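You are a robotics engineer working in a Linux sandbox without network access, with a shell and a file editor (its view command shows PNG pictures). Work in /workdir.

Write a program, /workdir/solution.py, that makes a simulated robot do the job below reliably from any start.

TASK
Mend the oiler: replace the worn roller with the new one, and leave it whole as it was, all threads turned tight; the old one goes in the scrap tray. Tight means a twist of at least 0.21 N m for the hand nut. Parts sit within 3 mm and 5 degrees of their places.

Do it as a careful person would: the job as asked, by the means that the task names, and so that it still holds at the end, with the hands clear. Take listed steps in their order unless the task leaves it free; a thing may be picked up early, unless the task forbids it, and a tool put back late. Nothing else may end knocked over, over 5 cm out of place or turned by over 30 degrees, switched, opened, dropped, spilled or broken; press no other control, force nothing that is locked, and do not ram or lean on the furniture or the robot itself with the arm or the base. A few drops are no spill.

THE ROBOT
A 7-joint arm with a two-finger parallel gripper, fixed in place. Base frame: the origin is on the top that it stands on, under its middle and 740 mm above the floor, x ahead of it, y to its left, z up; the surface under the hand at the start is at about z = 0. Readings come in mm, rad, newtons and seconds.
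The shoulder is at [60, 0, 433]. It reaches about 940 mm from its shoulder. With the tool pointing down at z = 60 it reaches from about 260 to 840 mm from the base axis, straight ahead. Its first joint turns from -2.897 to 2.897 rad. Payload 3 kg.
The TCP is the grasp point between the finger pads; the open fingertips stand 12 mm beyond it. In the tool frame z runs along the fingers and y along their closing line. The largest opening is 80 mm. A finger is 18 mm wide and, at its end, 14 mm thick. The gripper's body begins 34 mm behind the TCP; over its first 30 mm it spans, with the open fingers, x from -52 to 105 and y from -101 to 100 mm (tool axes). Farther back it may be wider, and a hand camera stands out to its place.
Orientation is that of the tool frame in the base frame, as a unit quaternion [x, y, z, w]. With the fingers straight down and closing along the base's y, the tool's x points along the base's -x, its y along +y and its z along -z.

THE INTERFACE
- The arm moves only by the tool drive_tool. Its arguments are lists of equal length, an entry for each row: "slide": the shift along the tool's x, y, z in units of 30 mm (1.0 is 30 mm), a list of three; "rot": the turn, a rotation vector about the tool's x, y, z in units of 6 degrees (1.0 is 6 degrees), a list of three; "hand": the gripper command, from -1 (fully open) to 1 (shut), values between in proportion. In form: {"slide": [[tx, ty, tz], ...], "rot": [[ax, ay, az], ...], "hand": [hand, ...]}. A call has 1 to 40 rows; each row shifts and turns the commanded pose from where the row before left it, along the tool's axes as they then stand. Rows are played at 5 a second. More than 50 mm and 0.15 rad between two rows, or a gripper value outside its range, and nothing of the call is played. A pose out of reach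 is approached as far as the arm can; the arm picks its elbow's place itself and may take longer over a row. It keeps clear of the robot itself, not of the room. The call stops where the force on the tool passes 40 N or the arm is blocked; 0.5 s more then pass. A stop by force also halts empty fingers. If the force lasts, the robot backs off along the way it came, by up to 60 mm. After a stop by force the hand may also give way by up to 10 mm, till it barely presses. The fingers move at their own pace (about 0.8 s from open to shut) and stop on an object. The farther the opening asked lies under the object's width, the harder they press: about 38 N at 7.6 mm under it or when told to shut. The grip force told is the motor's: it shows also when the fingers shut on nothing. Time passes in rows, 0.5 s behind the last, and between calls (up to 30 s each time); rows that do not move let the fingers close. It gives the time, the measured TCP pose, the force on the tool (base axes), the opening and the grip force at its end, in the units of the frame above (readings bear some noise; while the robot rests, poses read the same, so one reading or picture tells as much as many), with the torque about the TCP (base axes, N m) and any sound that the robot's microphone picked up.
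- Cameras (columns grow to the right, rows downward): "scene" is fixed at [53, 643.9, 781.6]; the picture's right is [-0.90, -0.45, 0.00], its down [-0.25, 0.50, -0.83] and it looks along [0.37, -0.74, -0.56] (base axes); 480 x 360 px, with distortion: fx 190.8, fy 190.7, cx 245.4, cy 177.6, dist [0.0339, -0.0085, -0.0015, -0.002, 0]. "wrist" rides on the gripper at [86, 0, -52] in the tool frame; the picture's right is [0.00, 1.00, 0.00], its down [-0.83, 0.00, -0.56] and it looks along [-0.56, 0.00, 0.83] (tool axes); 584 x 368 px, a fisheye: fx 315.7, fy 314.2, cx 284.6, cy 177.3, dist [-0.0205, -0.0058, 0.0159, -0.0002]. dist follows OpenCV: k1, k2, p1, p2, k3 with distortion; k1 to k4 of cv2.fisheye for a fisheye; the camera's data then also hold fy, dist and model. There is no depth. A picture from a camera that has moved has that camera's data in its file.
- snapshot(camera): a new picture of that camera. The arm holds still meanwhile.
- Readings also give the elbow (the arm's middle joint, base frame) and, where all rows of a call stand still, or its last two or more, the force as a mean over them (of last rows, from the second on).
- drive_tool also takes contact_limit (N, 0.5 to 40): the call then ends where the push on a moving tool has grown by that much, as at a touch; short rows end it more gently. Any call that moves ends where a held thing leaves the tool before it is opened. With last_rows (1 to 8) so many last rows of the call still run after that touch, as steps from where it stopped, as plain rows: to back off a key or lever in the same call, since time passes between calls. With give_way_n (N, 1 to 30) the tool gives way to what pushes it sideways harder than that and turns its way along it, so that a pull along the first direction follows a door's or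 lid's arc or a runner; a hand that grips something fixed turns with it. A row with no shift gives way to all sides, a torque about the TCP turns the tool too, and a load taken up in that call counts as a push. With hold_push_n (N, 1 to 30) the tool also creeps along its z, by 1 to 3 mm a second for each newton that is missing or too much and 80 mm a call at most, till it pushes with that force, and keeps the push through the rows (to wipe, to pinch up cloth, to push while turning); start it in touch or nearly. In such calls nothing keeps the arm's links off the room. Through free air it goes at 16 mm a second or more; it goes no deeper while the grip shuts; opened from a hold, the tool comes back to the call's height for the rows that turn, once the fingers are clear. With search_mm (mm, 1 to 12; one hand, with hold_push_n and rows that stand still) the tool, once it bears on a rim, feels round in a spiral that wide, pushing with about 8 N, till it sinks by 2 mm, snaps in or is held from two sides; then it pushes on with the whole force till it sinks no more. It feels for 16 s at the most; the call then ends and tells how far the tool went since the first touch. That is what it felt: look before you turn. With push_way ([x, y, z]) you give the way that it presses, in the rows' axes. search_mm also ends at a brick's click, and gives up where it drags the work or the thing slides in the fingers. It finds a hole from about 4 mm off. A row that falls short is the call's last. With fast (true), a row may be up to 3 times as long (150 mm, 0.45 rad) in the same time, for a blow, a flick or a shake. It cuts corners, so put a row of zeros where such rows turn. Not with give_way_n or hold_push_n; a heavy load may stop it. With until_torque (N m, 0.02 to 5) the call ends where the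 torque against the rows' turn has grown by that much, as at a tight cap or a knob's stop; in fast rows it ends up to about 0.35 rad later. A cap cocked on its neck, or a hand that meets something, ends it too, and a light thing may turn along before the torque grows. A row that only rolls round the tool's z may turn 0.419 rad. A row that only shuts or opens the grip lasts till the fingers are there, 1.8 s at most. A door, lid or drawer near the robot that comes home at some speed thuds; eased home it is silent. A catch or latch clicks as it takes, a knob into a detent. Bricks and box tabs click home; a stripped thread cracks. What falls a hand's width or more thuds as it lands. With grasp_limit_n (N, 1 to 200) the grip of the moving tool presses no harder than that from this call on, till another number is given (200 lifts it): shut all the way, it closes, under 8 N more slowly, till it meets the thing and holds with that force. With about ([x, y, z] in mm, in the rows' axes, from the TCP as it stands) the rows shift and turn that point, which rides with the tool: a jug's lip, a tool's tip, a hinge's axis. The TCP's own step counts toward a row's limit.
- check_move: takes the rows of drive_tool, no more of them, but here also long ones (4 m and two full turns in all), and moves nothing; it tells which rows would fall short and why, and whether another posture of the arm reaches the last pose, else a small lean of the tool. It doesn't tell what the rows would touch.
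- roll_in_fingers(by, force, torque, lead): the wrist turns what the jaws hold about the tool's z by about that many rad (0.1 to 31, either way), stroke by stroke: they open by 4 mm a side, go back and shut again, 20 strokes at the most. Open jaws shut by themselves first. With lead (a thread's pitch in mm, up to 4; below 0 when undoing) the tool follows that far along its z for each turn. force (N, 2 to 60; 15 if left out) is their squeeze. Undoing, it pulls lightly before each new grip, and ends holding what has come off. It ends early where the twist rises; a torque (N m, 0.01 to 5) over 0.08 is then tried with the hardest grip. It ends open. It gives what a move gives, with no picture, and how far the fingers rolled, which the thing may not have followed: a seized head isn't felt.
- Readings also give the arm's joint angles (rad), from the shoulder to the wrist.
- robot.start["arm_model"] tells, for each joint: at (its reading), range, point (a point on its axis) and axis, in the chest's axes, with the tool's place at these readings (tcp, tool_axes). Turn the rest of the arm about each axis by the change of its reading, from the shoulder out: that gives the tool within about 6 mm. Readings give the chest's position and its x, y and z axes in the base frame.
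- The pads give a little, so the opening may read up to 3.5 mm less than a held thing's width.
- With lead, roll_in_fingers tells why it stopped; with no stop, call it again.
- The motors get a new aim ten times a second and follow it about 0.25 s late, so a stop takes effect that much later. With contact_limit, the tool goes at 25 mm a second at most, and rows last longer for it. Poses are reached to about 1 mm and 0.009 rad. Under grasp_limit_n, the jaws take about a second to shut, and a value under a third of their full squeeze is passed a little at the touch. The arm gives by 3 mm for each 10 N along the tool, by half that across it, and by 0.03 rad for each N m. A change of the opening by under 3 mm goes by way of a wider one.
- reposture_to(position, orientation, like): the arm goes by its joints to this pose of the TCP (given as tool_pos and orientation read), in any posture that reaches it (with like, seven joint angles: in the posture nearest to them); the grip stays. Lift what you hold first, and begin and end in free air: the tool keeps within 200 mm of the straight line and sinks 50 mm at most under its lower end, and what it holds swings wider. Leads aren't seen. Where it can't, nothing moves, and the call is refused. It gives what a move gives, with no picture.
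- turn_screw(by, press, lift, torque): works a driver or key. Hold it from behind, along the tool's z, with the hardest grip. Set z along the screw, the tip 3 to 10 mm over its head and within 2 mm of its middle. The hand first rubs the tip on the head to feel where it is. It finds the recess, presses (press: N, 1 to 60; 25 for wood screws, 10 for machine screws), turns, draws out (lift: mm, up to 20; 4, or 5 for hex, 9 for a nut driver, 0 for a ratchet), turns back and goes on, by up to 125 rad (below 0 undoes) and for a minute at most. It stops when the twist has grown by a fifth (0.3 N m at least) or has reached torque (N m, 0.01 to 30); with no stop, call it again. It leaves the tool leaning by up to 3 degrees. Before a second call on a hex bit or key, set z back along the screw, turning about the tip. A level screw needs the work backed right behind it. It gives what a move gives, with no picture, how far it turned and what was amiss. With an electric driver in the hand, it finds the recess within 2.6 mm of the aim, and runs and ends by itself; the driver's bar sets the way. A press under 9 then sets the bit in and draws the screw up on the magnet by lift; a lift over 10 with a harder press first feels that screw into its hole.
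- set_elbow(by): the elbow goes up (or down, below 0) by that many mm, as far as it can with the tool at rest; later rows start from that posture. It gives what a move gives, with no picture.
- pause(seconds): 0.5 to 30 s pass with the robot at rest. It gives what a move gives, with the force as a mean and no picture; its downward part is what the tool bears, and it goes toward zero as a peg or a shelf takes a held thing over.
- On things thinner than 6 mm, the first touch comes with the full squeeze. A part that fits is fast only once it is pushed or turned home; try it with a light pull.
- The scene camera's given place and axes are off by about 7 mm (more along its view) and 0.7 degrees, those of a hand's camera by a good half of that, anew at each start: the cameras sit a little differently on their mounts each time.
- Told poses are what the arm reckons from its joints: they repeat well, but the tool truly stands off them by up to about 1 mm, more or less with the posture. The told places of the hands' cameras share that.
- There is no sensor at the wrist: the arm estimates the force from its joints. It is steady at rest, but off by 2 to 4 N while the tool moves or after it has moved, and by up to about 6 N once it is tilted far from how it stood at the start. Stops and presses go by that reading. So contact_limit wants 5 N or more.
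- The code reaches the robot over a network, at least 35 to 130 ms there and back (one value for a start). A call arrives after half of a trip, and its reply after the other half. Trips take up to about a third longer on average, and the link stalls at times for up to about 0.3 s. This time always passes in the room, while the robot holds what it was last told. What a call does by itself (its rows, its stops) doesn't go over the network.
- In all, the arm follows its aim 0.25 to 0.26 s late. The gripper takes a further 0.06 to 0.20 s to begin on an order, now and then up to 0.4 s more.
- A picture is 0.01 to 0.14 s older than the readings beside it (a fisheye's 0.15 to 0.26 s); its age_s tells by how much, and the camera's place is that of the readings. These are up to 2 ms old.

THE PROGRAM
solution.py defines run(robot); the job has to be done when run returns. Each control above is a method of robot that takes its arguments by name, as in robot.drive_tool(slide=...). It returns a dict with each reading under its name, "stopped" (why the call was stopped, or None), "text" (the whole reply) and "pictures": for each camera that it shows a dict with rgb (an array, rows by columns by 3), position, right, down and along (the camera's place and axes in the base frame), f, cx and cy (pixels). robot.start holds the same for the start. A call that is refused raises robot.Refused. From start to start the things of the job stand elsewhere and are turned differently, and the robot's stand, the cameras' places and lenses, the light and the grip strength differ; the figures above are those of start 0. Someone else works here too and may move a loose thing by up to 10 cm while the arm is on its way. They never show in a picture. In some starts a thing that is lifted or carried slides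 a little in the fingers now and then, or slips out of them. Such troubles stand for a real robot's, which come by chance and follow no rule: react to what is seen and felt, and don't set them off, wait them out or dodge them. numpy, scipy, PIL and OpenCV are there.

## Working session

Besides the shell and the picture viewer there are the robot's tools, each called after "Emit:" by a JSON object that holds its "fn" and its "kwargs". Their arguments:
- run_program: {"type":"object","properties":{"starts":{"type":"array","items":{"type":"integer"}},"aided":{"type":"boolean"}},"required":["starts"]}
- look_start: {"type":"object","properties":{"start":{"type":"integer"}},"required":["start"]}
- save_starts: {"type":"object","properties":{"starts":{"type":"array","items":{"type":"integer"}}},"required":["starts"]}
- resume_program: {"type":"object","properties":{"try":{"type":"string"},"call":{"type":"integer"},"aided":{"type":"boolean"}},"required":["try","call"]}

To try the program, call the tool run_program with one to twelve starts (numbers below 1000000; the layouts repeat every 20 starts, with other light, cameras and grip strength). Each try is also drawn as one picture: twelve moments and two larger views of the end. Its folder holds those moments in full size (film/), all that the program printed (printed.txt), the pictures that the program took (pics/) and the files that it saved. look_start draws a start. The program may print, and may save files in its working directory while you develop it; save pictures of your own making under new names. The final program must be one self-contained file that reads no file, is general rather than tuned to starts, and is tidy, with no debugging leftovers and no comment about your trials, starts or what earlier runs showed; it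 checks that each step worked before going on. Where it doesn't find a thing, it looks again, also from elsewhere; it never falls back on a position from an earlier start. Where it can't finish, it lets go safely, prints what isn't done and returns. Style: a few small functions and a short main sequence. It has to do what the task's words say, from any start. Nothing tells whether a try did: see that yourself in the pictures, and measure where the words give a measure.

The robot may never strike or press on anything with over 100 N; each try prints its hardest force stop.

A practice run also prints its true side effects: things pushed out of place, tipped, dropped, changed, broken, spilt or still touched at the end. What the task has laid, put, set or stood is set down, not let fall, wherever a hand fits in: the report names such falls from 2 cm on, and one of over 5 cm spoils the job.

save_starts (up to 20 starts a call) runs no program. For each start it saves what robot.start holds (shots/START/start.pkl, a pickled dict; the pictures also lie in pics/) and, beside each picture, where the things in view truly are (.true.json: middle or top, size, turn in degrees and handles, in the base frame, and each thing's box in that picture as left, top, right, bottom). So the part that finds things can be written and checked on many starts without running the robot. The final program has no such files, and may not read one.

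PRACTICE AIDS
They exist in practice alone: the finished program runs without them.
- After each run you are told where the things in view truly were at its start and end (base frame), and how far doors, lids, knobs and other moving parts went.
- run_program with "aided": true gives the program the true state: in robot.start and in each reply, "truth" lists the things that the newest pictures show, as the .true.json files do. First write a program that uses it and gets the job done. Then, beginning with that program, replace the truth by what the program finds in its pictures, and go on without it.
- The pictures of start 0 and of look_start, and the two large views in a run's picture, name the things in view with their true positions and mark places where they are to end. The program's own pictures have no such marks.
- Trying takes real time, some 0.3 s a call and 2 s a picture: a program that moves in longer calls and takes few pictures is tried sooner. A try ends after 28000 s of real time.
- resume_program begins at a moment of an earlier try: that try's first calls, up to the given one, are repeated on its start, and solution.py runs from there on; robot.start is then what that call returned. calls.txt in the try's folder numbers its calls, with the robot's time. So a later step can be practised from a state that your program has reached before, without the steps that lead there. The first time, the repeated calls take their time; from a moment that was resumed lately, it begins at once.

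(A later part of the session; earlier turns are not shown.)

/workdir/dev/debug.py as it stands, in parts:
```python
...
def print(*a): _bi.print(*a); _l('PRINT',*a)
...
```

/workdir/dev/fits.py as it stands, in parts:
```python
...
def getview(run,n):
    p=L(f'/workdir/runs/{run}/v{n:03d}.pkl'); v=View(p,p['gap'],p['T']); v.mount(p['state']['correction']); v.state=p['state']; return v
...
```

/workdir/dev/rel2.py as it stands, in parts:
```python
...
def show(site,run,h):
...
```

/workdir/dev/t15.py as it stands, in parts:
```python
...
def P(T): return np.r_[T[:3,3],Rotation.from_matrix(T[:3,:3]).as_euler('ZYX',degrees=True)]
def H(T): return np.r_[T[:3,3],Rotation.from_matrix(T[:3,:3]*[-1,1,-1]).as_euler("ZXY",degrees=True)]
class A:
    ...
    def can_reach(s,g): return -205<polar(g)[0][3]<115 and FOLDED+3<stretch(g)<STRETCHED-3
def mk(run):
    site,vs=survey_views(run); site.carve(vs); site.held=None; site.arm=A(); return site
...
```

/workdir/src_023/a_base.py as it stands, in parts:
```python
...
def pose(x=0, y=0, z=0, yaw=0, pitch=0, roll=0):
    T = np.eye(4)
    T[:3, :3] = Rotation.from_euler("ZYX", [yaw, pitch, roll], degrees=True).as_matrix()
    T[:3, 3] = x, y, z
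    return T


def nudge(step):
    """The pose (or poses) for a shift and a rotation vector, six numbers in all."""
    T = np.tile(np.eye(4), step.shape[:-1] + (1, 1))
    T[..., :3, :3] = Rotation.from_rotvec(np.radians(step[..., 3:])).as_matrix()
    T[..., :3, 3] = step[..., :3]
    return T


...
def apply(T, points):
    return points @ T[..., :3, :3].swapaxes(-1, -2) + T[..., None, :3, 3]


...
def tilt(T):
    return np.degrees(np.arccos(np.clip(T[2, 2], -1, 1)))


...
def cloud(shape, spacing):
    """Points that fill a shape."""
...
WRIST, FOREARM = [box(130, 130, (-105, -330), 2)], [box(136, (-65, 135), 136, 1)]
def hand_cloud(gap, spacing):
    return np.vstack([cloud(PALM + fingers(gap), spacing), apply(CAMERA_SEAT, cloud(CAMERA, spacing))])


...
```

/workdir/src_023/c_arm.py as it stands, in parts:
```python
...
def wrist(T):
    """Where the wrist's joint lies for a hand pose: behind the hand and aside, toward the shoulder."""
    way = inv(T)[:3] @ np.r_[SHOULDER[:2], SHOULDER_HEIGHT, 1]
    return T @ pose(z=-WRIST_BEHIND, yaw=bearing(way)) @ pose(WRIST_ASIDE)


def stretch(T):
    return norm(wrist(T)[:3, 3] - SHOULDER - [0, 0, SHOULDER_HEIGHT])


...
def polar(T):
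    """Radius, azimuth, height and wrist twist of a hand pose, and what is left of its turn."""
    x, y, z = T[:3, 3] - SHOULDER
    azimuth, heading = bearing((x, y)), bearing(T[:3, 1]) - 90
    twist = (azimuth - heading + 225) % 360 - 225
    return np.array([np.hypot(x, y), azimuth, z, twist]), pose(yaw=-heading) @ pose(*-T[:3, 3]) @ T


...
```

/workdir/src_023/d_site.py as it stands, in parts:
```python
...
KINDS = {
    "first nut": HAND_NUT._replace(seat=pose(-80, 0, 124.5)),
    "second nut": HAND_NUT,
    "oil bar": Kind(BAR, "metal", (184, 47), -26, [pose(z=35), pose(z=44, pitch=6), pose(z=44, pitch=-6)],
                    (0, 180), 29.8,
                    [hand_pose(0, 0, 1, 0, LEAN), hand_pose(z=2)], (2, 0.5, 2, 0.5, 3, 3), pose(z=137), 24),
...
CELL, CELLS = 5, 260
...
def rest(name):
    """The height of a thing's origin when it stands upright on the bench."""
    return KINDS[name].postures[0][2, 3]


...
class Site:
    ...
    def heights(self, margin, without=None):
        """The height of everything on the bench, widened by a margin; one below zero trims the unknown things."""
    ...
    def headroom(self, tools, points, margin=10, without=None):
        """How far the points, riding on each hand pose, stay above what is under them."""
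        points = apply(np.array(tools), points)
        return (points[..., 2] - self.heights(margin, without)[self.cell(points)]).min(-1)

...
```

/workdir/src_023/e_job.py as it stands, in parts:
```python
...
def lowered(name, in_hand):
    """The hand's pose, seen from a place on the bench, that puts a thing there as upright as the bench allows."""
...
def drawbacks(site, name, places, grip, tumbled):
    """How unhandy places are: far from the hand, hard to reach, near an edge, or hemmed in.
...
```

Emit:
{"fn": "run_program", "kwargs": {"starts": [42,45,46,47,48,49,51,52,54,55,56,57], "aided": true}}

```text
start 42: the program ran to its end; ended at 946 s after 497 calls; force stops 0; side effects: none; picture: runs/023_start42/film.png
truly, at the start (base frame, mm): new roller middle [649.0, 154.0, 21.0], turned 57.0 degrees; pressure roller middle [527.0, 251.0, 79.0], turned -135.0 degrees; oil bar middle [527.0, 251.0, 126.0], turned -135.0 degrees; hand nut middle [583.0, 307.0, 122.0], turned -135.0 degrees; hand nut middle [470.0, 194.0, 122.0], turned -135.0 degrees; worn roller middle [527.0, 251.0, 37.0], turned -135.0 degrees; scrap tray top [396.0, -7.0, 4.0], turned -138.0 degrees; scrap tray middle [396.0, -7.0, 18.0], turned -138.0 degrees; leaflet middle [813.0, 46.0, 133.0], turned -146.0 degrees
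truly, at the end (base frame, mm): new roller middle [527.0, 251.0, 37.0], turned -135.0 degrees; pressure roller middle [527.0, 251.0, 79.0], turned -135.0 degrees; oil bar middle [527.0, 251.0, 126.0], turned -135.0 degrees; hand nut middle [583.0, 307.0, 121.0], turned 109.0 degrees; hand nut middle [470.0, 194.0, 121.0], turned -84.0 degrees; worn roller middle [396.0, -8.0, 25.0], turned -138.0 degrees; scrap tray top [396.0, -7.0, 4.0], turned -138.0 degrees; scrap tray middle [396.0, -7.0, 18.0], turned -138.0 degrees; leaflet middle [813.0, 46.0, 133.0], turned -146.0 degrees; pawl middle [319.0, 432.0, 14.0], turned -134.0 degrees
The oiler is mended.
END real 1619 cpu 46

start 45: the program ran to its end; ended at 843 s after 450 calls; force stops 0; side effects: none; picture: runs/023_start45/film.png
truly, at the start (base frame, mm): new roller middle [383.0, 73.0, 21.0], turned -90.0 degrees; pressure roller middle [491.0, -216.0, 79.0], turned -45.0 degrees; oil bar middle [491.0, -216.0, 126.0], turned -45.0 degrees; hand nut middle [435.0, -159.0, 122.0], turned -45.0 degrees; hand nut middle [548.0, -272.0, 122.0], turned -45.0 degrees; worn roller middle [491.0, -216.0, 37.0], turned -45.0 degrees; scrap tray top [750.0, -346.0, 4.0], turned -48.0 degrees; pawl middle [311.0, -424.0, 14.0], turned -44.0 degrees
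truly, at the end (base frame, mm): new roller middle [492.0, -216.0, 37.0], turned 135.0 degrees; pressure roller middle [491.0, -216.0, 79.0], turned -45.0 degrees; oil bar middle [492.0, -216.0, 126.0], turned -45.0 degrees; hand nut middle [435.0, -159.0, 121.0], turned -140.0 degrees; hand nut middle [548.0, -272.0, 121.0], turned -51.0 degrees; worn roller middle [750.0, -347.0, 25.0], turned 132.0 degrees; scrap tray top [750.0, -347.0, 4.0], turned -48.0 degrees; pawl middle [311.0, -424.0, 14.0], turned -44.0 degrees; leaflet middle [804.0, -68.0, 133.0], turned -39.0 degrees; scrap tray middle [750.0, -347.0, 18.0], turned -48.0 degrees
The oiler is mended.
END real 1419 cpu 34

start 46: the program ran to its end; ended at 1021 s after 480 calls; force stops 0; side effects: none; picture: runs/023_start46/film.png
truly, at the start (base frame, mm): new roller middle [284.0, 287.0, 21.0], turned 50.0 degrees; pressure roller middle [500.0, 245.0, 79.0], turned 0.0 degrees; oil bar middle [500.0, 245.0, 126.0], turned 0.0 degrees; hand nut middle [420.0, 245.0, 122.0], turned 0.0 degrees; hand nut middle [580.0, 245.0, 122.0], turned 0.0 degrees; worn roller middle [500.0, 245.0, 37.0], turned 0.0 degrees; scrap tray top [775.0, 335.0, 4.0], turned -3.0 degrees
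truly, at the end (base frame, mm): new roller middle [500.0, 245.0, 37.0], turned 0.0 degrees; pressure roller middle [500.0, 245.0, 79.0], turned 0.0 degrees; oil bar middle [501.0, 245.0, 126.0], turned 0.0 degrees; hand nut middle [420.0, 245.0, 121.0], turned 15.0 degrees; hand nut middle [580.0, 245.0, 121.0], turned -163.0 degrees; worn roller middle [770.0, 334.0, 25.0], turned 177.0 degrees; scrap tray top [775.0, 335.0, 4.0], turned -3.0 degrees; pawl middle [519.0, -30.0, 14.0], turned 1.0 degrees; leaflet middle [526.0, 571.0, 133.0], turned 6.0 degrees; scrap tray middle [775.0, 335.0, 18.0], turned -3.0 degrees
The oiler is mended.
END real 1686 cpu 35

start 47: the program ran to its end; ended at 328 s after 172 calls; force stops 0; side effects: none; picture: runs/023_start47/film.png
truly, at the start (base frame, mm): new roller middle [378.0, 247.0, 21.0], turned 102.0 degrees; pressure roller middle [550.0, 145.0, 79.0], turned 0.0 degrees; oil bar middle [550.0, 145.0, 126.0], turned 0.0 degrees; hand nut middle [470.0, 145.0, 122.0], turned 0.0 degrees; hand nut middle [630.0, 145.0, 122.0], turned 0.0 degrees; worn roller middle [550.0, 145.0, 37.0], turned 0.0 degrees; scrap tray top [825.0, 235.0, 4.0], turned -3.0 degrees; leaflet middle [489.0, 454.0, 133.0], turned 0.0 degrees; pawl middle [569.0, -130.0, 14.0], turned 1.0 degrees
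truly, at the end (base frame, mm): new roller middle [378.0, 247.0, 21.0], turned 102.0 degrees; pressure roller middle [550.0, 145.0, 79.0], turned 0.0 degrees; oil bar middle [350.0, -35.0, 24.0], turned -90.0 degrees; hand nut middle [410.0, -75.0, 8.0], turned 29.0 degrees; hand nut middle [510.0, -75.0, 8.0], turned 72.0 degrees; worn roller middle [550.0, 145.0, 37.0], turned 0.0 degrees; scrap tray top [825.0, 235.0, 4.0], turned -3.0 degrees; leaflet middle [489.0, 454.0, 133.0], turned 0.0 degrees; pawl middle [569.0, -130.0, 14.0], turned 1.0 degrees; scrap tray middle [825.0, 235.0, 18.0], turned -3.0 degrees
The pressure roller: there is no free place on the bench.
The pressure roller: there is no free place on the bench.
The pressure roller: there is no free place on the bench.
The pressure roller: there is no free place on the bench.
The pressure roller: there is no free place on the bench.
The pressure roller: there is no free place on the bench.
The pressure roller: there is no free place on the bench.
The pressure roller: there is no free place on the bench.
Stopped: the pressure roller could not be dealt with. Not done: lay_aside pressure roller, scrap worn roller, fit new roller, fit pressure roller, fit oil bar, screw_on second nut, screw_on first nut
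END real 604 cpu 22

start 48: the program ran to its end; ended at 985 s after 530 calls; force stops 0; side effects: none; picture: runs/023_start48/film.png
truly, at the start (base frame, mm): new roller middle [345.0, 361.0, 21.0], turned -24.0 degrees; pressure roller middle [550.0, 245.0, 79.0], turned 0.0 degrees; oil bar middle [550.0, 245.0, 126.0], turned 0.0 degrees; hand nut middle [470.0, 245.0, 122.0], turned 0.0 degrees; hand nut middle [630.0, 245.0, 122.0], turned 0.0 degrees; worn roller middle [550.0, 245.0, 37.0], turned 0.0 degrees; scrap tray top [825.0, 335.0, 4.0], turned -3.0 degrees; pawl middle [569.0, -30.0, 14.0], turned 1.0 degrees
truly, at the end (base frame, mm): new roller middle [550.0, 245.0, 37.0], turned 0.0 degrees; pressure roller middle [551.0, 245.0, 79.0], turned 0.0 degrees; oil bar middle [550.0, 245.0, 126.0], turned 0.0 degrees; hand nut middle [470.0, 245.0, 121.0], turned -85.0 degrees; hand nut middle [630.0, 245.0, 121.0], turned 27.0 degrees; worn roller middle [807.0, 327.0, 25.0], turned 177.0 degrees; scrap tray top [825.0, 335.0, 4.0], turned -3.0 degrees; pawl middle [569.0, -30.0, 14.0], turned 1.0 degrees; leaflet middle [450.0, 563.0, 133.0], turned -4.0 degrees; scrap tray middle [825.0, 335.0, 18.0], turned -3.0 degrees
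The new roller: the new roller is not where it was.
The oiler is mended.
END real 1686 cpu 51

start 49: the program ran to its end; ended at 1132 s after 532 calls; force stops 0; side effects: none; picture: runs/023_start49/film.png
truly, at the start (base frame, mm): new roller middle [228.0, 683.0, 21.0], turned -17.0 degrees; pressure roller middle [245.0, 400.0, 79.0], turned -90.0 degrees; oil bar middle [245.0, 400.0, 126.0], turned -90.0 degrees; hand nut middle [245.0, 480.0, 122.0], turned -90.0 degrees; hand nut middle [245.0, 320.0, 122.0], turned -90.0 degrees; worn roller middle [245.0, 400.0, 37.0], turned -90.0 degrees; scrap tray top [335.0, 125.0, 4.0], turned -93.0 degrees; leaflet middle [520.0, 377.0, 133.0], turned -88.0 degrees; scrap tray middle [335.0, 125.0, 18.0], turned -93.0 degrees
truly, at the end (base frame, mm): new roller middle [245.0, 400.0, 37.0], turned -90.0 degrees; pressure roller middle [245.0, 400.0, 79.0], turned -90.0 degrees; oil bar middle [245.0, 400.0, 126.0], turned -90.0 degrees; hand nut middle [245.0, 480.0, 121.0], turned -114.0 degrees; hand nut middle [245.0, 320.0, 121.0], turned -159.0 degrees; worn roller middle [335.0, 125.0, 25.0], turned -93.0 degrees; scrap tray top [335.0, 125.0, 4.0], turned -93.0 degrees; leaflet middle [520.0, 377.0, 133.0], turned -88.0 degrees; scrap tray middle [335.0, 125.0, 18.0], turned -93.0 degrees; pawl middle [-30.0, 380.0, 14.0], turned -89.0 degrees
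The pressure roller: it stuck on the way down.
The oiler is mended.
END real 1849 cpu 37

start 51: the program ran to its end; ended at 1088 s after 534 calls; force stops 1, the hardest at 40 N; side effects: none; picture: runs/023_start51/film.png
truly, at the start (base frame, mm): new roller middle [695.0, 139.0, 21.0], turned 64.0 degrees; pressure roller middle [385.0, 39.0, 79.0], turned -135.0 degrees; oil bar middle [385.0, 39.0, 126.0], turned -135.0 degrees; hand nut middle [442.0, 95.0, 122.0], turned -135.0 degrees; hand nut middle [329.0, -18.0, 122.0], turned -135.0 degrees; worn roller middle [385.0, 39.0, 37.0], turned -135.0 degrees; scrap tray top [255.0, -219.0, 4.0], turned -138.0 degrees
truly, at the end (base frame, mm): new roller middle [386.0, 38.0, 37.0], turned 45.0 degrees; pressure roller middle [386.0, 39.0, 79.0], turned -135.0 degrees; oil bar middle [386.0, 39.0, 126.0], turned -135.0 degrees; hand nut middle [442.0, 95.0, 121.0], turned 141.0 degrees; hand nut middle [329.0, -18.0, 121.0], turned -171.0 degrees; worn roller middle [255.0, -220.0, 25.0], turned -138.0 degrees; scrap tray top [255.0, -219.0, 4.0], turned -138.0 degrees; scrap tray middle [255.0, -219.0, 18.0], turned -138.0 degrees; leaflet middle [582.0, -249.0, 133.0], turned -127.0 degrees; pawl middle [177.0, 219.0, 14.0], turned -134.0 degrees
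The oiler is mended.
END real 1727 cpu 42

start 52: the program ran to its end; ended at 857 s after 471 calls; force stops 0; side effects: none; picture: runs/023_start52/film.png
truly, at the start (base frame, mm): new roller middle [400.0, 272.0, 21.0], turned -147.0 degrees; pressure roller middle [534.0, 244.0, 79.0], turned 45.0 degrees; oil bar middle [534.0, 244.0, 126.0], turned 45.0 degrees; hand nut middle [477.0, 187.0, 122.0], turned 45.0 degrees; hand nut middle [590.0, 301.0, 122.0], turned 45.0 degrees; worn roller middle [534.0, 244.0, 37.0], turned 45.0 degrees; scrap tray top [665.0, 502.0, 4.0], turned 42.0 degrees; leaflet middle [331.0, 525.0, 133.0], turned 37.0 degrees
truly, at the end (base frame, mm): new roller middle [534.0, 244.0, 37.0], turned -135.0 degrees; pressure roller middle [533.0, 244.0, 79.0], turned 45.0 degrees; oil bar middle [534.0, 244.0, 126.0], turned 45.0 degrees; hand nut middle [477.0, 187.0, 121.0], turned 107.0 degrees; hand nut middle [590.0, 301.0, 121.0], turned -92.0 degrees; worn roller middle [664.0, 503.0, 25.0], turned -138.0 degrees; scrap tray top [665.0, 502.0, 4.0], turned 42.0 degrees; pawl middle [742.0, 63.0, 14.0], turned 46.0 degrees; leaflet middle [331.0, 525.0, 133.0], turned 37.0 degrees; scrap tray middle [665.0, 502.0, 18.0], turned 42.0 degrees
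The oiler is mended.
END real 1487 cpu 42

start 54: the program ran to its end; ended at 876 s after 480 calls; force stops 0; side effects: none; picture: runs/023_start54/film.png
truly, at the start (base frame, mm): new roller middle [326.0, 320.0, 21.0], turned -145.0 degrees; pressure roller middle [450.0, 195.0, 79.0], turned 0.0 degrees; oil bar middle [450.0, 195.0, 126.0], turned 0.0 degrees; hand nut middle [370.0, 195.0, 122.0], turned 0.0 degrees; hand nut middle [530.0, 195.0, 122.0], turned 0.0 degrees; worn roller middle [450.0, 195.0, 37.0], turned 0.0 degrees; scrap tray top [725.0, 285.0, 4.0], turned -3.0 degrees; leaflet middle [515.0, 522.0, 133.0], turned -1.0 degrees; scrap tray middle [725.0, 285.0, 18.0], turned -3.0 degrees
truly, at the end (base frame, mm): new roller middle [449.0, 194.0, 37.0], turned 0.0 degrees; pressure roller middle [450.0, 195.0, 79.0], turned 0.0 degrees; oil bar middle [450.0, 195.0, 126.0], turned 0.0 degrees; hand nut middle [370.0, 195.0, 121.0], turned -43.0 degrees; hand nut middle [530.0, 195.0, 121.0], turned 51.0 degrees; worn roller middle [725.0, 284.0, 25.0], turned 177.0 degrees; scrap tray top [725.0, 285.0, 4.0], turned -3.0 degrees; pawl middle [469.0, -80.0, 14.0], turned 1.0 degrees; leaflet middle [515.0, 522.0, 133.0], turned -1.0 degrees; scrap tray middle [725.0, 285.0, 18.0], turned -3.0 degrees
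The oiler is mended.
END real 1548 cpu 40

start 55: the program ran to its end; ended at 2298 s after 1463 calls; force stops 2, the hardest at 40 N; side effects: none; picture: runs/023_start55/film.png
truly, at the start (base frame, mm): new roller middle [527.0, 341.0, 21.0], turned -39.0 degrees; pressure roller middle [550.0, 195.0, 79.0], turned 0.0 degrees; oil bar middle [550.0, 195.0, 126.0], turned 0.0 degrees; hand nut middle [470.0, 195.0, 122.0], turned 0.0 degrees; hand nut middle [630.0, 195.0, 122.0], turned 0.0 degrees; worn roller middle [550.0, 195.0, 37.0], turned 0.0 degrees; scrap tray top [825.0, 285.0, 4.0], turned -3.0 degrees; leaflet middle [640.0, 537.0, 133.0], turned -4.0 degrees
truly, at the end (base frame, mm): new roller middle [412.0, 333.0, 21.0], turned 90.0 degrees; pressure roller middle [390.0, 94.0, 21.0], turned 0.0 degrees; oil bar middle [552.0, 35.0, 24.0], turned 0.0 degrees; hand nut middle [290.0, 293.0, 8.0], turned 0.0 degrees; hand nut middle [270.0, 374.0, 8.0], turned 92.0 degrees; worn roller middle [826.0, 284.0, 25.0], turned 177.0 degrees; scrap tray top [825.0, 285.0, 4.0], turned -3.0 degrees; leaflet middle [640.0, 537.0, 133.0], turned -4.0 degrees
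The new roller: no grip was found that suits.
The new roller: no grip was found that suits.
The new roller: no grip was found that suits.
The new roller: no grip was found that suits.
The new roller: no grip was found that suits.
The new roller: it slipped out of the fingers.
The new roller: it slipped out of the fingers.
The new roller: no grip was found that suits.
Stopped: the new roller could not be dealt with. Not done: fit new roller, fit pressure roller, fit oil bar, screw_on second nut, screw_on first nut
END real 3576 cpu 332

start 56: the program ran to its end; ended at 1180 s after 578 calls; force stops 0; side effects: none; picture: runs/023_start56/film.png
truly, at the start (base frame, mm): new roller middle [347.0, 272.0, 21.0], turned -171.0 degrees; pressure roller middle [322.0, 456.0, 79.0], turned 45.0 degrees; oil bar middle [322.0, 456.0, 126.0], turned 45.0 degrees; hand nut middle [265.0, 400.0, 122.0], turned 45.0 degrees; hand nut middle [378.0, 513.0, 122.0], turned 45.0 degrees; worn roller middle [322.0, 456.0, 37.0], turned 45.0 degrees; scrap tray top [452.0, 714.0, 4.0], turned 42.0 degrees; pawl middle [530.0, 276.0, 14.0], turned 46.0 degrees
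truly, at the end (base frame, mm): new roller middle [321.0, 456.0, 37.0], turned -135.0 degrees; pressure roller middle [322.0, 456.0, 79.0], turned 45.0 degrees; oil bar middle [321.0, 456.0, 126.0], turned 45.0 degrees; hand nut middle [265.0, 400.0, 121.0], turned -44.0 degrees; hand nut middle [378.0, 513.0, 121.0], turned -103.0 degrees; worn roller middle [446.0, 698.0, 25.0], turned -138.0 degrees; scrap tray top [452.0, 714.0, 4.0], turned 42.0 degrees; leaflet middle [195.0, 728.0, 133.0], turned 47.0 degrees; scrap tray middle [452.0, 714.0, 18.0], turned 42.0 degrees
The worn roller: the worn roller is not where it was.
The oiler is mended.
END real 1912 cpu 54

start 57: the program ran to its end; ended at 1036 s after 583 calls; force stops 0; side effects: none; picture: runs/023_start57/film.png
truly, at the start (base frame, mm): new roller middle [369.0, 273.0, 21.0], turned 179.0 degrees; pressure roller middle [450.0, 145.0, 79.0], turned 0.0 degrees; oil bar middle [450.0, 145.0, 126.0], turned 0.0 degrees; hand nut middle [370.0, 145.0, 122.0], turned 0.0 degrees; hand nut middle [530.0, 145.0, 122.0], turned 0.0 degrees; worn roller middle [450.0, 145.0, 37.0], turned 0.0 degrees; scrap tray top [725.0, 235.0, 4.0], turned -3.0 degrees; leaflet middle [354.0, 454.0, 133.0], turned 7.0 degrees
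truly, at the end (base frame, mm): new roller middle [450.0, 145.0, 37.0], turned 0.0 degrees; pressure roller middle [450.0, 145.0, 79.0], turned 0.0 degrees; oil bar middle [450.0, 144.0, 126.0], turned 0.0 degrees; hand nut middle [370.0, 145.0, 121.0], turned -47.0 degrees; hand nut middle [530.0, 145.0, 121.0], turned -174.0 degrees; worn roller middle [725.0, 236.0, 25.0], turned -3.0 degrees; scrap tray top [726.0, 235.0, 4.0], turned -3.0 degrees; pawl middle [469.0, -130.0, 14.0], turned 1.0 degrees; leaflet middle [354.0, 454.0, 133.0], turned 7.0 degrees; scrap tray middle [726.0, 235.0, 18.0], turned -3.0 degrees
The second nut: the arm was stopped on its way.
The second nut: it no longer lies right in the fingers.
The second nut: it no longer lies right in the fingers.
The oiler is mended.
END real 1752 cpu 79
```

```bash
cd /workdir; grep -n "PRINT" runs/023_start47/log.txt | head -2; n=$(grep -n "PRINT" runs/023_start47/log.txt | head -1 | cut -d: -f1); sed -n "$((n-50)),$((n+3))p" runs/023_start47/log.txt | sed 's/stopped in row \([0-9]*\): the force on the tool changed by.*q37/CONTACT@\1 q37/; s/  */ /g' | cut -c1-200; tail -22 runs/023_start47/log.txt | sed 's/  */ /g' | cut -c1-200
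```

```text
188:PRINT The pressure roller: there is no free place on the bench.
193:PRINT The pressure roller: there is no free place on the bench.
 232.8 #125 drive n1 [630.1, 145.0, 135.9] F [3.3, 2.4, 0.9] Tz -0.03 gap 26.5 37.6 q37 -0.696 1.005 
 235.6 #126 drive n11 [630.0, 144.8, 137.5] F [4.1, -3.2, 0.0] Tz -0.03 gap 26.5 37.9 q37 0.026 -2.583 
 237.0 #127 drive n4 8 [629.2, 144.9, 140.9] F [-0.3, -1.8, 1.0] Tz 0.0 gap 26.5 38.4 q37 0.024 -2.578 
 237.8 #128 drive n1 [629.5, 144.4, 140.9] F [-1.3, -1.2, 1.1] Tz 0.01 gap 26.5 37.5 q37 0.023 -2.576 
 239.8 #129 drive n7 20 [628.8, 144.6, 158.7] F [-0.9, -0.2, 1.0] Tz 0.03 gap 26.5 38.4 q37 0.028 -2.574 
 PIC 11
 locate NUT [627.88 144.66 153.93 163.56 -0.17 0.37] moved [ 0.91 0.16 0.73 -0.09 -0.24 0. ] q 0.85
 INHAND second nut [ 0.91 0.16 0.73 -0.09 -0.24 0. ] oil [ 78.23 0.32 154.72 163.7 -0.17 0.4 ] truth [([410.0, -75.0, 8.0], 29.0, 0), ([629.0, 145.0, 152.0], -125.0, 0)]
== park [] real 471
 246.5 #133 drive n25 [508.4, -75.6, 59.5] F [0.6, 1.2, -0.1] Tz 0.06 gap 26.5 38.2 q37 -0.29 -0.867 [ 0.3 0.7 -0.3 2.4 0.9 0.2 -0.9] 
 PIC 12
 locate NUT [508.82 -75.09 54.69 0.34 -0.37 0.14] moved [-0.46 0.34 -0.04 0.11 -0.36 -0. ] q 0.92
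 INHAND second nut [ 0.44 0.5 0.69 0.02 -0.59 0. ] oil [ -40.33 -219.77 55.62 0.48 -0.36 0.1 ] truth [([410.0, -75.0, 8.0], 29.0, 0), ([509.0, -75.0, 52.0], 72.0, 0)]
 248.0 #135 drive n2 [509.5, -75.6, 54.2] F [-0.4, 0.1, -1.2] Tz 0.05 gap 26.5 37.8 q37 -0.29 -0.853 
 251.3 #136 drive n12 8 [509.9, -75.5, 14.6] F [-1.6, 0.0, 2.1] Tz 0.12 gap 26.5 37.8 CONTACT@12 q37 -0.194 -0.915 
 252.3 #137 drive n1 [509.6, -75.9, 14.5] F [-1.5, -0.6, 1.8] Tz 0.09 gap 46.4 0.0 q37 -0.192 -0.916 
 254.9 #138 drive n10 15 [509.8, -75.7, 44.6] F [-1.5, -1.6, -0.3] Tz 0.06 gap 46.4 0.0 q37 -0.258 -0.864 
== persist ['oil bar'] real 503
== take ['oil bar'] real 503
 258.0 #140 drive n12 [549.6, 144.0, 176.6] F [-2.5, -0.1, 0.9] Tz 0.21 gap 46.4 0.0 q37 -0.553 -0.059 
 259.3 #141 drive n1 [549.6, 143.9, 176.6] F [-2.4, 0.2, 0.8] Tz 0.21 gap 49.5 0.1 q37 -0.553 -0.059 
 260.3 #142 drive n2 [549.9, 144.1, 170.6] F [0.3, -0.5, 1.6] Tz 0.15 gap 49.5 0.0 q37 -0.546 -0.063 
 262.9 #143 drive n10 10 [550.0, 144.2, 137.5] F [0.5, 0.3, 1.8] Tz 0.21 gap 49.5 0.1 q37 -0.51 -0.084 
 264.1 #144 drive n1 [549.9, 144.3, 137.4] F [0.5, 0.3, 1.8] Tz 0.21 gap 29.6 38.2 q37 -0.51 -0.084 
 266.7 #145 drive n10 20 [549.6, 144.2, 166.6] F [-1.8, -1.2, -2.1] Tz 0.1 gap 29.6 37.8 q37 -0.531 -0.061 
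 PIC 13
 locate BAR [549.24 144.84 165.53 -0.09 -0.28 0.17] moved [-0.01 0.3 0.23 0.14 -0.27 0.04] q 0.83
 INHAND oil bar [-0.36 0.64 -0.07 0.2 -0.41 0.02] oil [ -0.41 0.31 166.33 0.04 -0.27 0.14] truth [([550.0, 145.0, 155.0], 0.0, 0)]
== park [] real 518
 273.0 #149 drive n22 [348.9, -35.0, 80.1] F [-0.8, -0.7, -3.7] Tz 0.09 gap 29.6 38.1 q37 -0.613 -0.002 [ 0.5 0.5 -0.6 2.7 1.5 0.8 -0. ] 
 PIC 14
 locate BAR [348.98 -34.88 78.93 -90.16 0.07 -0.76] moved [ 0.25 -0.55 -0.11 -0.43 -0. -0.06] q 0.84
 INHAND oil bar [-0.11 0.09 -0.17 -0.23 -0.41 -0.04] oil [-200.26 -179.92 79.85 -90.03 0.04 -0.77] truth [([349.0, -35.0, 69.0], -90.0, 1)]
 274.5 #151 drive n2 [348.9, -34.9, 75.1] F [0.4, -1.9, -4.1] Tz 0.15 gap 29.6 38.1 q37 -0.6 -0.035 
 277.9 #152 drive n12 8 [349.3, -34.6, 35.3] F [1.1, -1.9, -2.4] Tz 0.27 gap 29.6 37.8 CONTACT@12 q37 -0.522 -0.119 
 279.1 #153 drive n1 [349.4, -34.7, 35.3] F [1.8, -2.0, 1.7] Tz 0.27 gap 49.9 0.1 q37 -0.522 -0.126 
 281.7 #154 drive n10 15 [348.8, -35.0, 64.9] F [0.2, 1.4, -1.4] Tz 0.18 gap 49.9 0.2 q37 -0.569 -0.065 
== persist ['pressure roller'] real 541
== take ['pressure roller'] real 541
 286.0 #156 drive n18 [544.5, 144.2, 144.4] F [-1.4, -1.6, 1.6] Tz -0.02 gap 49.9 0.1 q37 -0.529 -0.112 [ 0.9 0.5 -0.5 2.2 0.6 0.6 -0.1] 
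 287.0 #157 drive n1 [544.5, 144.1, 144.4] F [-1.3, -2.0, 1.4] Tz -0.02 gap 59.7 0.0 q37 -0.529 -0.112 
 288.0 #158 drive n2 [544.6, 144.2, 139.1] F [-1.0, -1.8, 2.4] Tz -0.01 gap 59.7 0.0 q37 -0.518 -0.117 
 291.4 #159 drive n14 10 [544.5, 144.7, 84.9] F [-1.2, -0.4, 2.7] Tz 0.06 gap 59.7 0.2 q37 -0.417 -0.178 [ 0.8 0.7 -0.4 2.2 0.7 0.5 -0.2] 
 292.6 #160 drive n1 [544.7, 144.5, 85.1] F [-0.6, -0.5, 1.5] Tz 0.0 gap 39.8 37.7 q37 -0.424 -0.166 
 296.0 #161 drive n14 20 [544.1, 144.2, 134.5] F [-0.5, 0.2, -5.2] Tz -0.04 gap 39.8 38.4 q37 -0.518 -0.117 [ 0.8 0.6 -0.5 2.2 0.6 0.6 -0.1] 
 PIC 15
 locate ROLLER [548.91 144.8 127.85 -0.23 -0.16 0.11] moved [-0.32 0.77 0.07 0.43 -0.38 -0.01] q 0.83
 INHAND pressure roller [-0.17 0.64 -0.14 0.25 -0.3 0.1 ] oil [ -0.73 0.25 128.64 -0.1 -0.15 0.08] truth [([549.0, 145.0, 129.0], 0.0, 0)]
== park [] real 557
!! MISHAP in park : there is no free place on the bench
PRINT The pressure roller: there is no free place on the bench.
== recover ['pressure roller'] real 557
 300.0 #163 drive n12 25 [544.3, 144.7, 175.2] F [-0.8, -0.7, -4.5] Tz -0.07 gap 39.8 38.1 q37 -0.583 -0.054 
== park [] real 561
== recover ['pressure roller'] real 571
 308.9 #167 drive n5 25 [544.3, 144.8, 214.7] F [0.6, -0.4, -5.7] Tz 0.05 gap 39.8 38.4 q37 -0.641 0.01 
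== park [] real 574
!! MISHAP in park : there is no free place on the bench
PRINT The pressure roller: there is no free place on the bench.
== recover ['pressure roller'] real 575
 311.3 #168 drive n5 25 [543.7, 144.7, 225.1] F [-0.1, -0.8, -4.2] Tz 0.04 gap 39.8 37.6 q37 -0.654 0.028 
== park [] real 578
!! MISHAP in park : there is no free place on the bench
PRINT The pressure roller: there is no free place on the bench.
== recover ['pressure roller'] real 578
 313.4 #169 drive n5 25 [544.0, 144.4, 235.2] F [-1.3, -2.8, -5.2] Tz 0.02 gap 39.8 37.6 q37 -0.667 0.045 
== park [] real 581
!! MISHAP in park : there is no free place on the bench
PRINT The pressure roller: there is no free place on the bench.
!! MISHAP in persist : the pressure roller could not be dealt with
== park [] real 582
!! MISHAP in park : there is no free place on the bench
 321.6 #170 drive n40 8 [544.3, 144.4, 84.9] F [-2.3, 0.2, -0.6] Tz 0.14 gap 39.8 38.1 stopped in row 33: the force on the tool changed by as much as was asked; the commanded po q37 -0.421 -0.166 [ 0.
 322.6 #171 drive n1 [544.4, 144.5, 84.9] F [-0.8, 0.6, 2.8] Tz 0.1 gap 54.6 0.1 q37 -0.419 -0.166 
 327.6 #172 drive n22 25 [544.1, 144.3, 175.6] F [-0.8, -0.6, 1.5] Tz 0.01 gap 54.6 0.0 q37 -0.559 -0.042 [ 0.9 0.5 -0.6 2.3 0.5 0.7 -0. ] 
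PRINT Stopped: the pressure roller could not be dealt with. Not done: lay_aside pressure roller, scrap worn roller, fit new roller, fit pressure roller, fit oil bar, screw_on second nut, screw_on firs
```

```bash
cd /workdir; n=$(grep -n "== persist \['new roller" runs/023_start55/log.txt | head -1 | cut -d: -f1); sed -n "$n,$((n+420))p" runs/023_start55/log.txt | grep -v "check:\|locate\|drive n[12] \|PIC" | sed 's/stopped in row \([0-9]*\): the force on the tool changed by.*q37/CONTACT@\1 q37/; s/  */ /g; s/Tz.*gap/gap/' | cut -c1-175 | head -90
```

```text
== persist ['new roller'] real 692
== take ['new roller'] real 692
 383.8 #211 drive n38 [528.4, 339.8, 97.2] F [1.0, 0.7, 0.5] gap 59.6 0.1 q37 -0.789 0.426 [ 1.2 1. -0.8 1.8 1.3 1.2 0.4] 
 389.9 #215 drive n16 10 [528.1, 340.7, 26.4] F [0.4, -0.8, -0.6] gap 59.6 0.0 q37 -0.698 0.394 [ 1.2 1.1 -0.7 1.7 1.3 1.1 0.4] 
 394.4 #217 drive n12 20 [527.6, 340.6, 71.6] F [-0.1, 1.3, -4.5] gap 39.7 45.1 q37 -0.757 0.414 
 INHAND new roller [-35.88 -0.11 -0.09 -0.72 -0.96 0.51] oil [-23.6 146.38 66.18 -38.61 -0.82 -0.78] truth [([526.0, 341.0, 66.0], -39.0, 0)]
== park [] real 714
 403.5 #221 drive n34 [509.7, 336.8, 71.2] F [2.7, 0.4, -4.3] gap 39.7 44.8 q37 -0.648 -0.974 [ 1.3 1. -0.6 1.8 0.3 0.9 -1. ] 
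 INHAND new roller [-36.36 -0.18 0.31 -0.57 -0.77 0.07] oil [-39.91 139.11 66.22 89.42 0.13 0.32] truth [([510.0, 334.0, 66.0], 90.0, 1)]
 408.1 #224 drive n12 8 [510.4, 338.3, 26.8] F [3.2, -1.5, 0.7] gap 39.7 45.2 q37 -0.592 -0.96 
 412.5 #226 drive n10 15 [510.2, 338.3, 55.2] F [2.7, 0.6, -0.2] gap 59.6 0.0 q37 -0.613 -0.96 
 416.5 #228 drive n16 [481.9, 314.6, 177.7] F [0.2, 0.2, 0.1] gap 59.6 0.1 q37 -0.824 -0.433 [ 1.5 0.6 -0.8 2.1 0.6 0.8 -0.4] 
 POSTURE new roller [510.31 335.65 20.53 90.11 -0.08 0.04] 0.88 truth [([511.0, 335.0, 21.0], 90.0, 0)]
 419.9 #231 drive n5 [478.1, 311.7, 153.0] F [1.1, 0.3, -0.2] gap 59.6 0.1 q37 -0.742 -0.565 
 POSTURE new roller [510.01 335.69 20.21 89.89 0.03 -0.1 ] 0.88 truth [([511.0, 335.0, 21.0], 90.0, 0)]
== take ['new roller'] real 760
 424.3 #234 drive n11 [509.5, 358.2, 97.4] F [1.3, 0.3, -0.7] gap 59.6 0.0 q37 -0.482 -1.365 
 430.6 #238 drive n17 10 [510.8, 355.1, 27.0] F [1.3, 0.5, 0.6] gap 59.6 0.1 q37 -0.377 -1.435 [ 1.1 0.9 -0.4 1.9 0.8 0.4 -1.4] 
 435.5 #240 drive n13 20 [511.0, 354.3, 71.6] F [-0.4, 0.9, -5.0] gap 39.5 44.8 q37 -0.428 -1.401 [ 1.1 0.8 -0.4 2. 0.7 0.5 -1.4] 
 INHAND new roller [-54.48 0.17 9.49 1.94 26.08 -0.62] oil [-38.74 139.34 66.49 89.95 0.1 2.22] truth [([511.0, 334.0, 66.0], 90.0, 0)]
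== park [] real 790
 440.4 #244 drive n13 [489.3, 374.9, 70.6] F [-0.6, 0.5, -5.2] gap 39.5 44.9 q37 -0.412 -1.349 [ 1.2 0.8 -0.4 2. 0.7 0.4 -1.3] 
 INHAND new roller [-54.62 -0.18 9.91 1.96 26.05 -0.55] oil [-59.78 159.78 65.72 89.94 -0.26 -0.04] truth [([490.0, 355.0, 65.0], 90.0, 2)]
 445.4 #247 drive n12 8 [489.4, 376.0, 27.2] F [0.2, -0.4, -2.4] gap 39.5 45.3 CONTACT@12 q37 -0.363 -1.379 
 449.2 #249 drive n10 15 [488.2, 375.2, 57.2] F [1.1, 1.2, -0.9] gap 58.6 0.0 q37 -0.4 -1.354 
 452.5 #251 drive n13 [462.2, 333.0, 178.2] F [2.0, 1.0, -0.4] gap 58.6 0.0 q37 -0.813 -0.424 [ 1.5 0.6 -0.8 2.2 0.6 0.8 -0.4] 
 POSTURE new roller [490.61 356.47 20.3 89.91 -0.01 -0.07] 0.87 truth [([491.0, 356.0, 21.0], 90.0, 0)]
 456.4 #254 drive n5 [459.8, 331.4, 151.8] F [0.4, 0.0, 0.0] gap 58.6 0.1 q37 -0.726 -0.562 
 POSTURE new roller [490.29 356.19 20.13 89.72 0.07 -0.15] 0.86 truth [([491.0, 356.0, 21.0], 90.0, 0)]
== take ['new roller'] real 835
 460.8 #257 drive n11 [489.9, 356.3, 96.8] F [1.2, 1.0, 0.2] gap 58.6 0.0 q37 -0.478 -1.37 
 467.7 #261 drive n17 10 [491.3, 356.5, 27.1] F [0.3, -0.7, 1.3] gap 59.4 0.0 q37 -0.37 -1.436 [ 1.1 0.9 -0.4 2. 0.8 0.4 -1.4] 
 472.6 #263 drive n13 20 [490.8, 356.5, 72.3] F [1.2, 0.9, -5.7] gap 39.5 44.9 q37 -0.426 -1.393 [ 1.2 0.8 -0.4 2. 0.8 0.4 -1.4] 
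 INHAND new roller [-37.32 0.02 -0.55 -0.02 25.72 0.28] oil [-58.8 161.47 65.71 90.05 -0.27 -0.03] truth [([492.0, 355.0, 66.0], 90.0, 0)]
== park [] real 872
 476.6 #267 drive n8 [410.0, 334.8, 72.5] F [0.8, 0.6, -4.0] gap 39.5 44.9 q37 -0.36 -1.426 
 INHAND new roller [-37.33 0.29 -0.52 -0.02 25.78 0.16] oil [-139.98 140.16 66.01 90.02 -0.21 0. ] truth [([411.0, 334.0, 66.0], 90.0, 0)]
 481.5 #270 drive n12 8 [411.1, 334.3, 27.1] F [2.4, 0.3, -2.4] gap 39.5 45.3 CONTACT@12 q37 -0.276 -1.51 
 485.1 #272 drive n9 15 [409.8, 334.7, 57.1] F [1.4, 0.4, -1.7] gap 59.4 0.0 q37 -0.344 -1.445 
 489.1 #274 drive n16 [400.8, 347.6, 181.4] F [2.9, 0.7, -0.5] gap 59.4 0.0 q37 -0.801 -1.105 [ 1.7 0.5 -0.8 2.3 -0.1 0.6 -1.1] 
 POSTURE new roller [411.1 335.07 20.49 90.21 0.14 0.17] 0.85 truth [([411.0, 334.0, 21.0], 90.0, 0)]
 495.7 #277 drive n20 [382.4, 308.8, 152.4] F [0.5, 0.8, 0.1] gap 59.4 0.1 q37 -0.66 -0.557 [ 1.6 0.4 -0.7 2.5 0.8 0.4 -0.6] 
 POSTURE new roller [410.27 334.54 20.37 89.78 0.08 -0.02] 0.85 truth [([411.0, 334.0, 21.0], 90.0, 0)]
== take ['new roller'] real 925
 500.8 #282 drive n12 [410.8, 335.4, 96.8] F [1.5, -0.2, -0.1] gap 59.4 0.0 q37 -0.552 -1.038 
 507.0 #286 drive n16 10 [410.7, 336.1, 26.9] F [1.2, 1.6, -0.5] gap 59.4 0.0 q37 -0.412 -1.07 [ 1.3 0.8 -0.4 2.2 0.5 0.4 -1.1] 
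 511.9 #288 drive n13 20 [410.6, 336.7, 71.6] F [1.6, 0.8, -4.2] gap 39.7 44.8 q37 -0.497 -1.058 [ 1.4 0.7 -0.5 2.2 0.5 0.5 -1.1] 
 INHAND new roller [-38.03 0.32 -0.5 0.28 15.01 0.03] oil [-139.41 139.78 65.1 89.94 0.88 0.34] truth [([411.0, 334.0, 66.0], 90.0, 0)]
== park [] real 951
 515.2 #292 drive n4 [409.7, 337.0, 72.5] F [1.6, 0.6, -4.3] gap 39.7 44.9 q37 -0.489 -1.066 
 INHAND new roller [-38.05 0.14 -0.79 1.05 14.99 -0.2 ] oil [-140.09 140.24 65.7 89.91 0.12 0.9 ] truth [([410.0, 335.0, 67.0], 90.0, 1)]
 519.9 #295 drive n12 8 [409.6, 336.3, 27.7] F [0.7, 1.0, -0.1] gap 39.7 45.3 q37 -0.41 -1.068 
 523.7 #297 drive n10 15 [409.7, 336.7, 56.6] F [1.2, 0.4, -1.0] gap 59.6 0.0 q37 -0.461 -1.075 
 527.4 #299 drive n15 [400.3, 347.2, 180.6] F [2.0, 0.3, 0.0] gap 59.6 0.1 q37 -0.773 -1.079 [ 1.7 0.5 -0.8 2.3 -0.1 0.6 -1.1] 
 POSTURE new roller [410.63 334.96 20.22 90.03 0.02 0.17] 0.83 truth [([411.0, 334.0, 21.0], 90.0, 0)]
 534.1 #302 drive n20 [382.1, 307.4, 151.9] F [1.3, 0.4, 0.0] gap 59.6 0.0 q37 -0.654 -0.541 [ 1.5 0.4 -0.7 2.5 0.8 0.4 -0.5] 
 POSTURE new roller [410.41 335.09 20.39 89.89 -0.08 -0.11] 0.86 truth [([411.0, 334.0, 21.0], 90.0, 0)]
== take ['new roller'] real 995
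 539.0 #307 drive n12 [410.1, 336.6, 97.0] F [1.6, -1.3, -0.9] gap 59.6 0.0 q37 -0.545 -1.035 
 545.0 #311 drive n16 10 [410.7, 336.0, 27.1] F [1.6, 0.7, 0.3] gap 59.6 0.1 q37 -0.407 -1.063 [ 1.3 0.8 -0.4 2.2 0.5 0.4 -1.1] 
 549.7 #313 drive n13 20 [410.3, 336.7, 71.8] F [2.8, 1.3, -5.1] gap 39.7 44.5 q37 -0.492 -1.051 [ 1.4 0.7 -0.5 2.2 0.5 0.5 -1.1] 
 INHAND new roller [-37.81 0.35 -0.57 0.85 14.48 -0.05] oil [-139.75 140. 65.29 89.84 0.42 0.99] truth [([411.0, 335.0, 66.0], 90.0, 0)]
== park [] real 1017
 552.9 #317 drive n4 [409.8, 336.8, 72.6] F [1.9, 1.5, -5.3] gap 39.7 44.9 q37 -0.497 -1.045 
 INHAND new roller [-37.62 0.15 -0.67 0.97 14.4 -0.01] oil [-139.91 140.3 66.04 90.31 0.34 0.17] truth [([411.0, 335.0, 67.0], 90.0, 1)]
 557.4 #320 drive n12 8 [410.3, 336.5, 27.3] F [2.5, 1.7, -1.0] gap 39.7 45.0 q37 -0.408 -1.059 
 561.2 #322 drive n10 15 [409.5, 336.5, 56.3] F [0.8, 1.6, -0.3] gap 59.6 0.0 q37 -0.464 -1.045 
 565.0 #324 drive n15 [400.8, 346.9, 180.7] F [2.7, -0.1, -0.4] gap 59.6 0.1 q37 -0.78 -1.087 [ 1.7 0.5 -0.8 2.3 -0.1 0.6 -1.1] 
 POSTURE new roller [411.3 336.42 20.38 90.29 0.03 0.1 ] 0.78 truth [([411.0, 335.0, 21.0], 90.0, 0)]
 571.6 #327 drive n20 [382.5, 309.0, 151.7] F [0.5, 0.4, -0.3] gap 59.6 0.0 q37 -0.649 -0.543 [ 1.5 0.4 -0.6 2.5 0.8 0.4 -0.5] 
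 POSTURE new roller [410.55 334.86 20.39 89.73 0.2 0.02] 0.84 truth [([411.0, 335.0, 21.0], 90.0, 0)]
== take ['new roller'] real 1061
 576.4 #332 drive n12 [410.6, 336.0, 97.2] F [1.6, -0.3, -0.2] gap 59.6 0.1 q37 -0.541 -1.033 
 582.5 #336 drive n16 10 [410.7, 336.7, 26.9] F [0.4, 0.9, 0.2] gap 59.6 0.1 q37 -0.401 -1.065 [ 1.3 0.8 -0.4 2.2 0.5 0.4 -1.1] 
 587.4 #338 drive n13 20 [411.0, 336.3, 72.0] F [2.3, 0.0, -4.2] gap 39.7 44.8 q37 -0.489 -1.04 [ 1.4 0.7 -0.5 2.2 0.5 0.5 -1. ] 
 INHAND new roller [-37.48 -0.44 -0.39 -1.03 14.5 0.02] oil [-138.23 139.85 65.75 89.92 0.61 -1.01] truth [([412.0, 334.0, 66.0], 90.0, 0)]
== park [] real 1085
 590.6 #342 drive n4 [409.5, 336.2, 72.1] F [1.2, 1.1, -4.8] gap 39.7 44.6 q37 -0.475 -1.056 
 INHAND new roller [-37.47 -0.28 -0.35 -1.36 14.49 0.12] oil [-140.03 139.81 65.88 89.96 0.18 -0.3 ] truth [([410.0, 334.0, 66.0], 90.0, 1)]
 595.2 #345 drive n12 8 [409.6, 337.1, 27.1] F [0.2, 0.7, 1.5] gap 39.7 45.0 q37 -0.403 -1.094 
 599.0 #347 drive n10 15 [410.5, 336.6, 56.1] F [2.0, -0.3, -1.9] gap 59.6 0.0 q37 -0.445 -1.075 
 602.5 #349 drive n14 [400.9, 347.1, 181.4] F [3.4, -0.8, -0.7] gap 59.6 0.1 q37 -0.74 -1.049 [ 1.7 0.5 -0.7 2.3 -0.2 0.6 -1. ] 
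 POSTURE new roller [409.59 335.41 20.2 90.27 0.16 0.16] 0.79 truth [([410.0, 335.0, 21.0], 90.0, 0)]
 608.9 #352 drive n20 [381.2, 308.2, 151.5] F [0.4, -0.2, 0.1] gap 59.6 0.0 q37 -0.609 -0.517 [ 1.5 0.4 -0.6 2.5 0.7 0.4 -0.5] 
 POSTURE new roller [408.46 335.47 20.27 89.83 0.22 -0.24] 0.86 truth [([410.0, 335.0, 21.0], 90.0, 0)]
== take ['new roller'] real 1118
 613.7 #357 drive n12 [408.0, 336.2, 96.9] F [1.5, 1.4, 0.4] gap 59.6 0.0 q37 -0.518 -0.997 
 620.0 #361 drive n17 10 [409.1, 337.2, 26.8] F [1.1, 0.2, -0.7] gap 59.6 0.2 q37 -0.386 -1.026 [ 1.3 0.8 -0.4 2.2 0.5 0.4 -1. ] 
 624.4 #363 drive n13 20 [408.8, 337.0, 71.3] F [1.7, 0.0, -4.9] gap 39.7 45.1 q37 -0.466 -1.016 [ 1.4 0.7 -0.5 2.2 0.4 0.4 -1. ] 
 INHAND new roller [-37.52 -0.06 -0.43 0.65 14.8 0.17] oil [-140.82 140.55 65. 90.05 0.74 0.61] truth [([410.0, 335.0, 66.0], 90.0, 0)]
```

```bash
cd /workdir/dev; cat > t20.py <<'E'
from t15 import *
run,n,name=sys.argv[1],int(sys.argv[2]),sys.argv[3]; site=mk(run); v=getview(run,n); st=v.state
site.loose=dict(st['loose']); site.seated=st['seated']; site.arm.aim=v.tool; ih=st['in_hand']
kind, grip, hand = KINDS[name], lowered(name, ih), hand_cloud(KINDS[name].width + 20, 25)
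print(H(grip),tilt(grip@ih),tilt(grip)); print({n:P(T)[:2] for n,T in site.loose.items()})
points = np.vstack([cloud(kind.shape, 12) + [0, 0, 2], apply(grip, hand), apply(kind.grips[0], hand)])
steps = range(-400, 401, 20)
grid = np.array(list(product(steps, steps, [rest(name)], [0], [0], (0, 90, -90, 180))))
places = site.oiler @ nudge(grid)
cost = drawbacks(site, name, places, grip, tilt(grip @ ih) > 5 or tilt(grip) < 148) + abs(grid[:, 5]) / 2
free = (site.headroom(places, points, 20) > 0) & (norm(places[:, :2, 3], axis=1) > 350)
print(free.sum())
for i in np.argsort(cost[free])[:400:20]: g=places[free][i]@grip; print(P(places[free][i])[:4],cost[free][i].round(),polar(g)[0][3].round(),stretch(g).round(),site.headroom(wrist(g), cloud(FOREARM, 20), -40).round())
im=show(site,run,site.heights(20)); org=site.oiler[:2,3]-CELL*CELLS/2
def px(p): return int((p[0]-org[0])/CELL*2),int(CELLS*2-(p[1]-org[1])/CELL*2)
for T,c,g in zip(places[free],cost[free],grid[free]):
    o=(T@pose(6))[:2,3]; cv2.circle(im,px(o),1,(0,255,0) if site.arm.can_reach(T@grip) else (255,255,255),-1)
cv2.circle(im,px((0,0)),140,(255,0,255),1)
cv2.imwrite('/workdir/pics/a.png',cv2.resize(im,None,fx=1.6,fy=1.6))
E
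python3 t20.py 023_start47 15 "pressure roller"
```

```text
[-5.15  0.12  6.7  -0.11  0.18  7.92] 1.2074182697257333e-06 172.08104667749564
{'new roller': array([378.39, 247.53]), 'scrap tray': array([826.17, 234.15]), 'first nut': array([409.15, -75.06]), 'second nut': array([509.15, -75.29]), 'oil bar': array([349.24, -34.94])}
2
[929.52  83.73  20.21  -0.13] 1540.0 6.0 831.0 140.0
```

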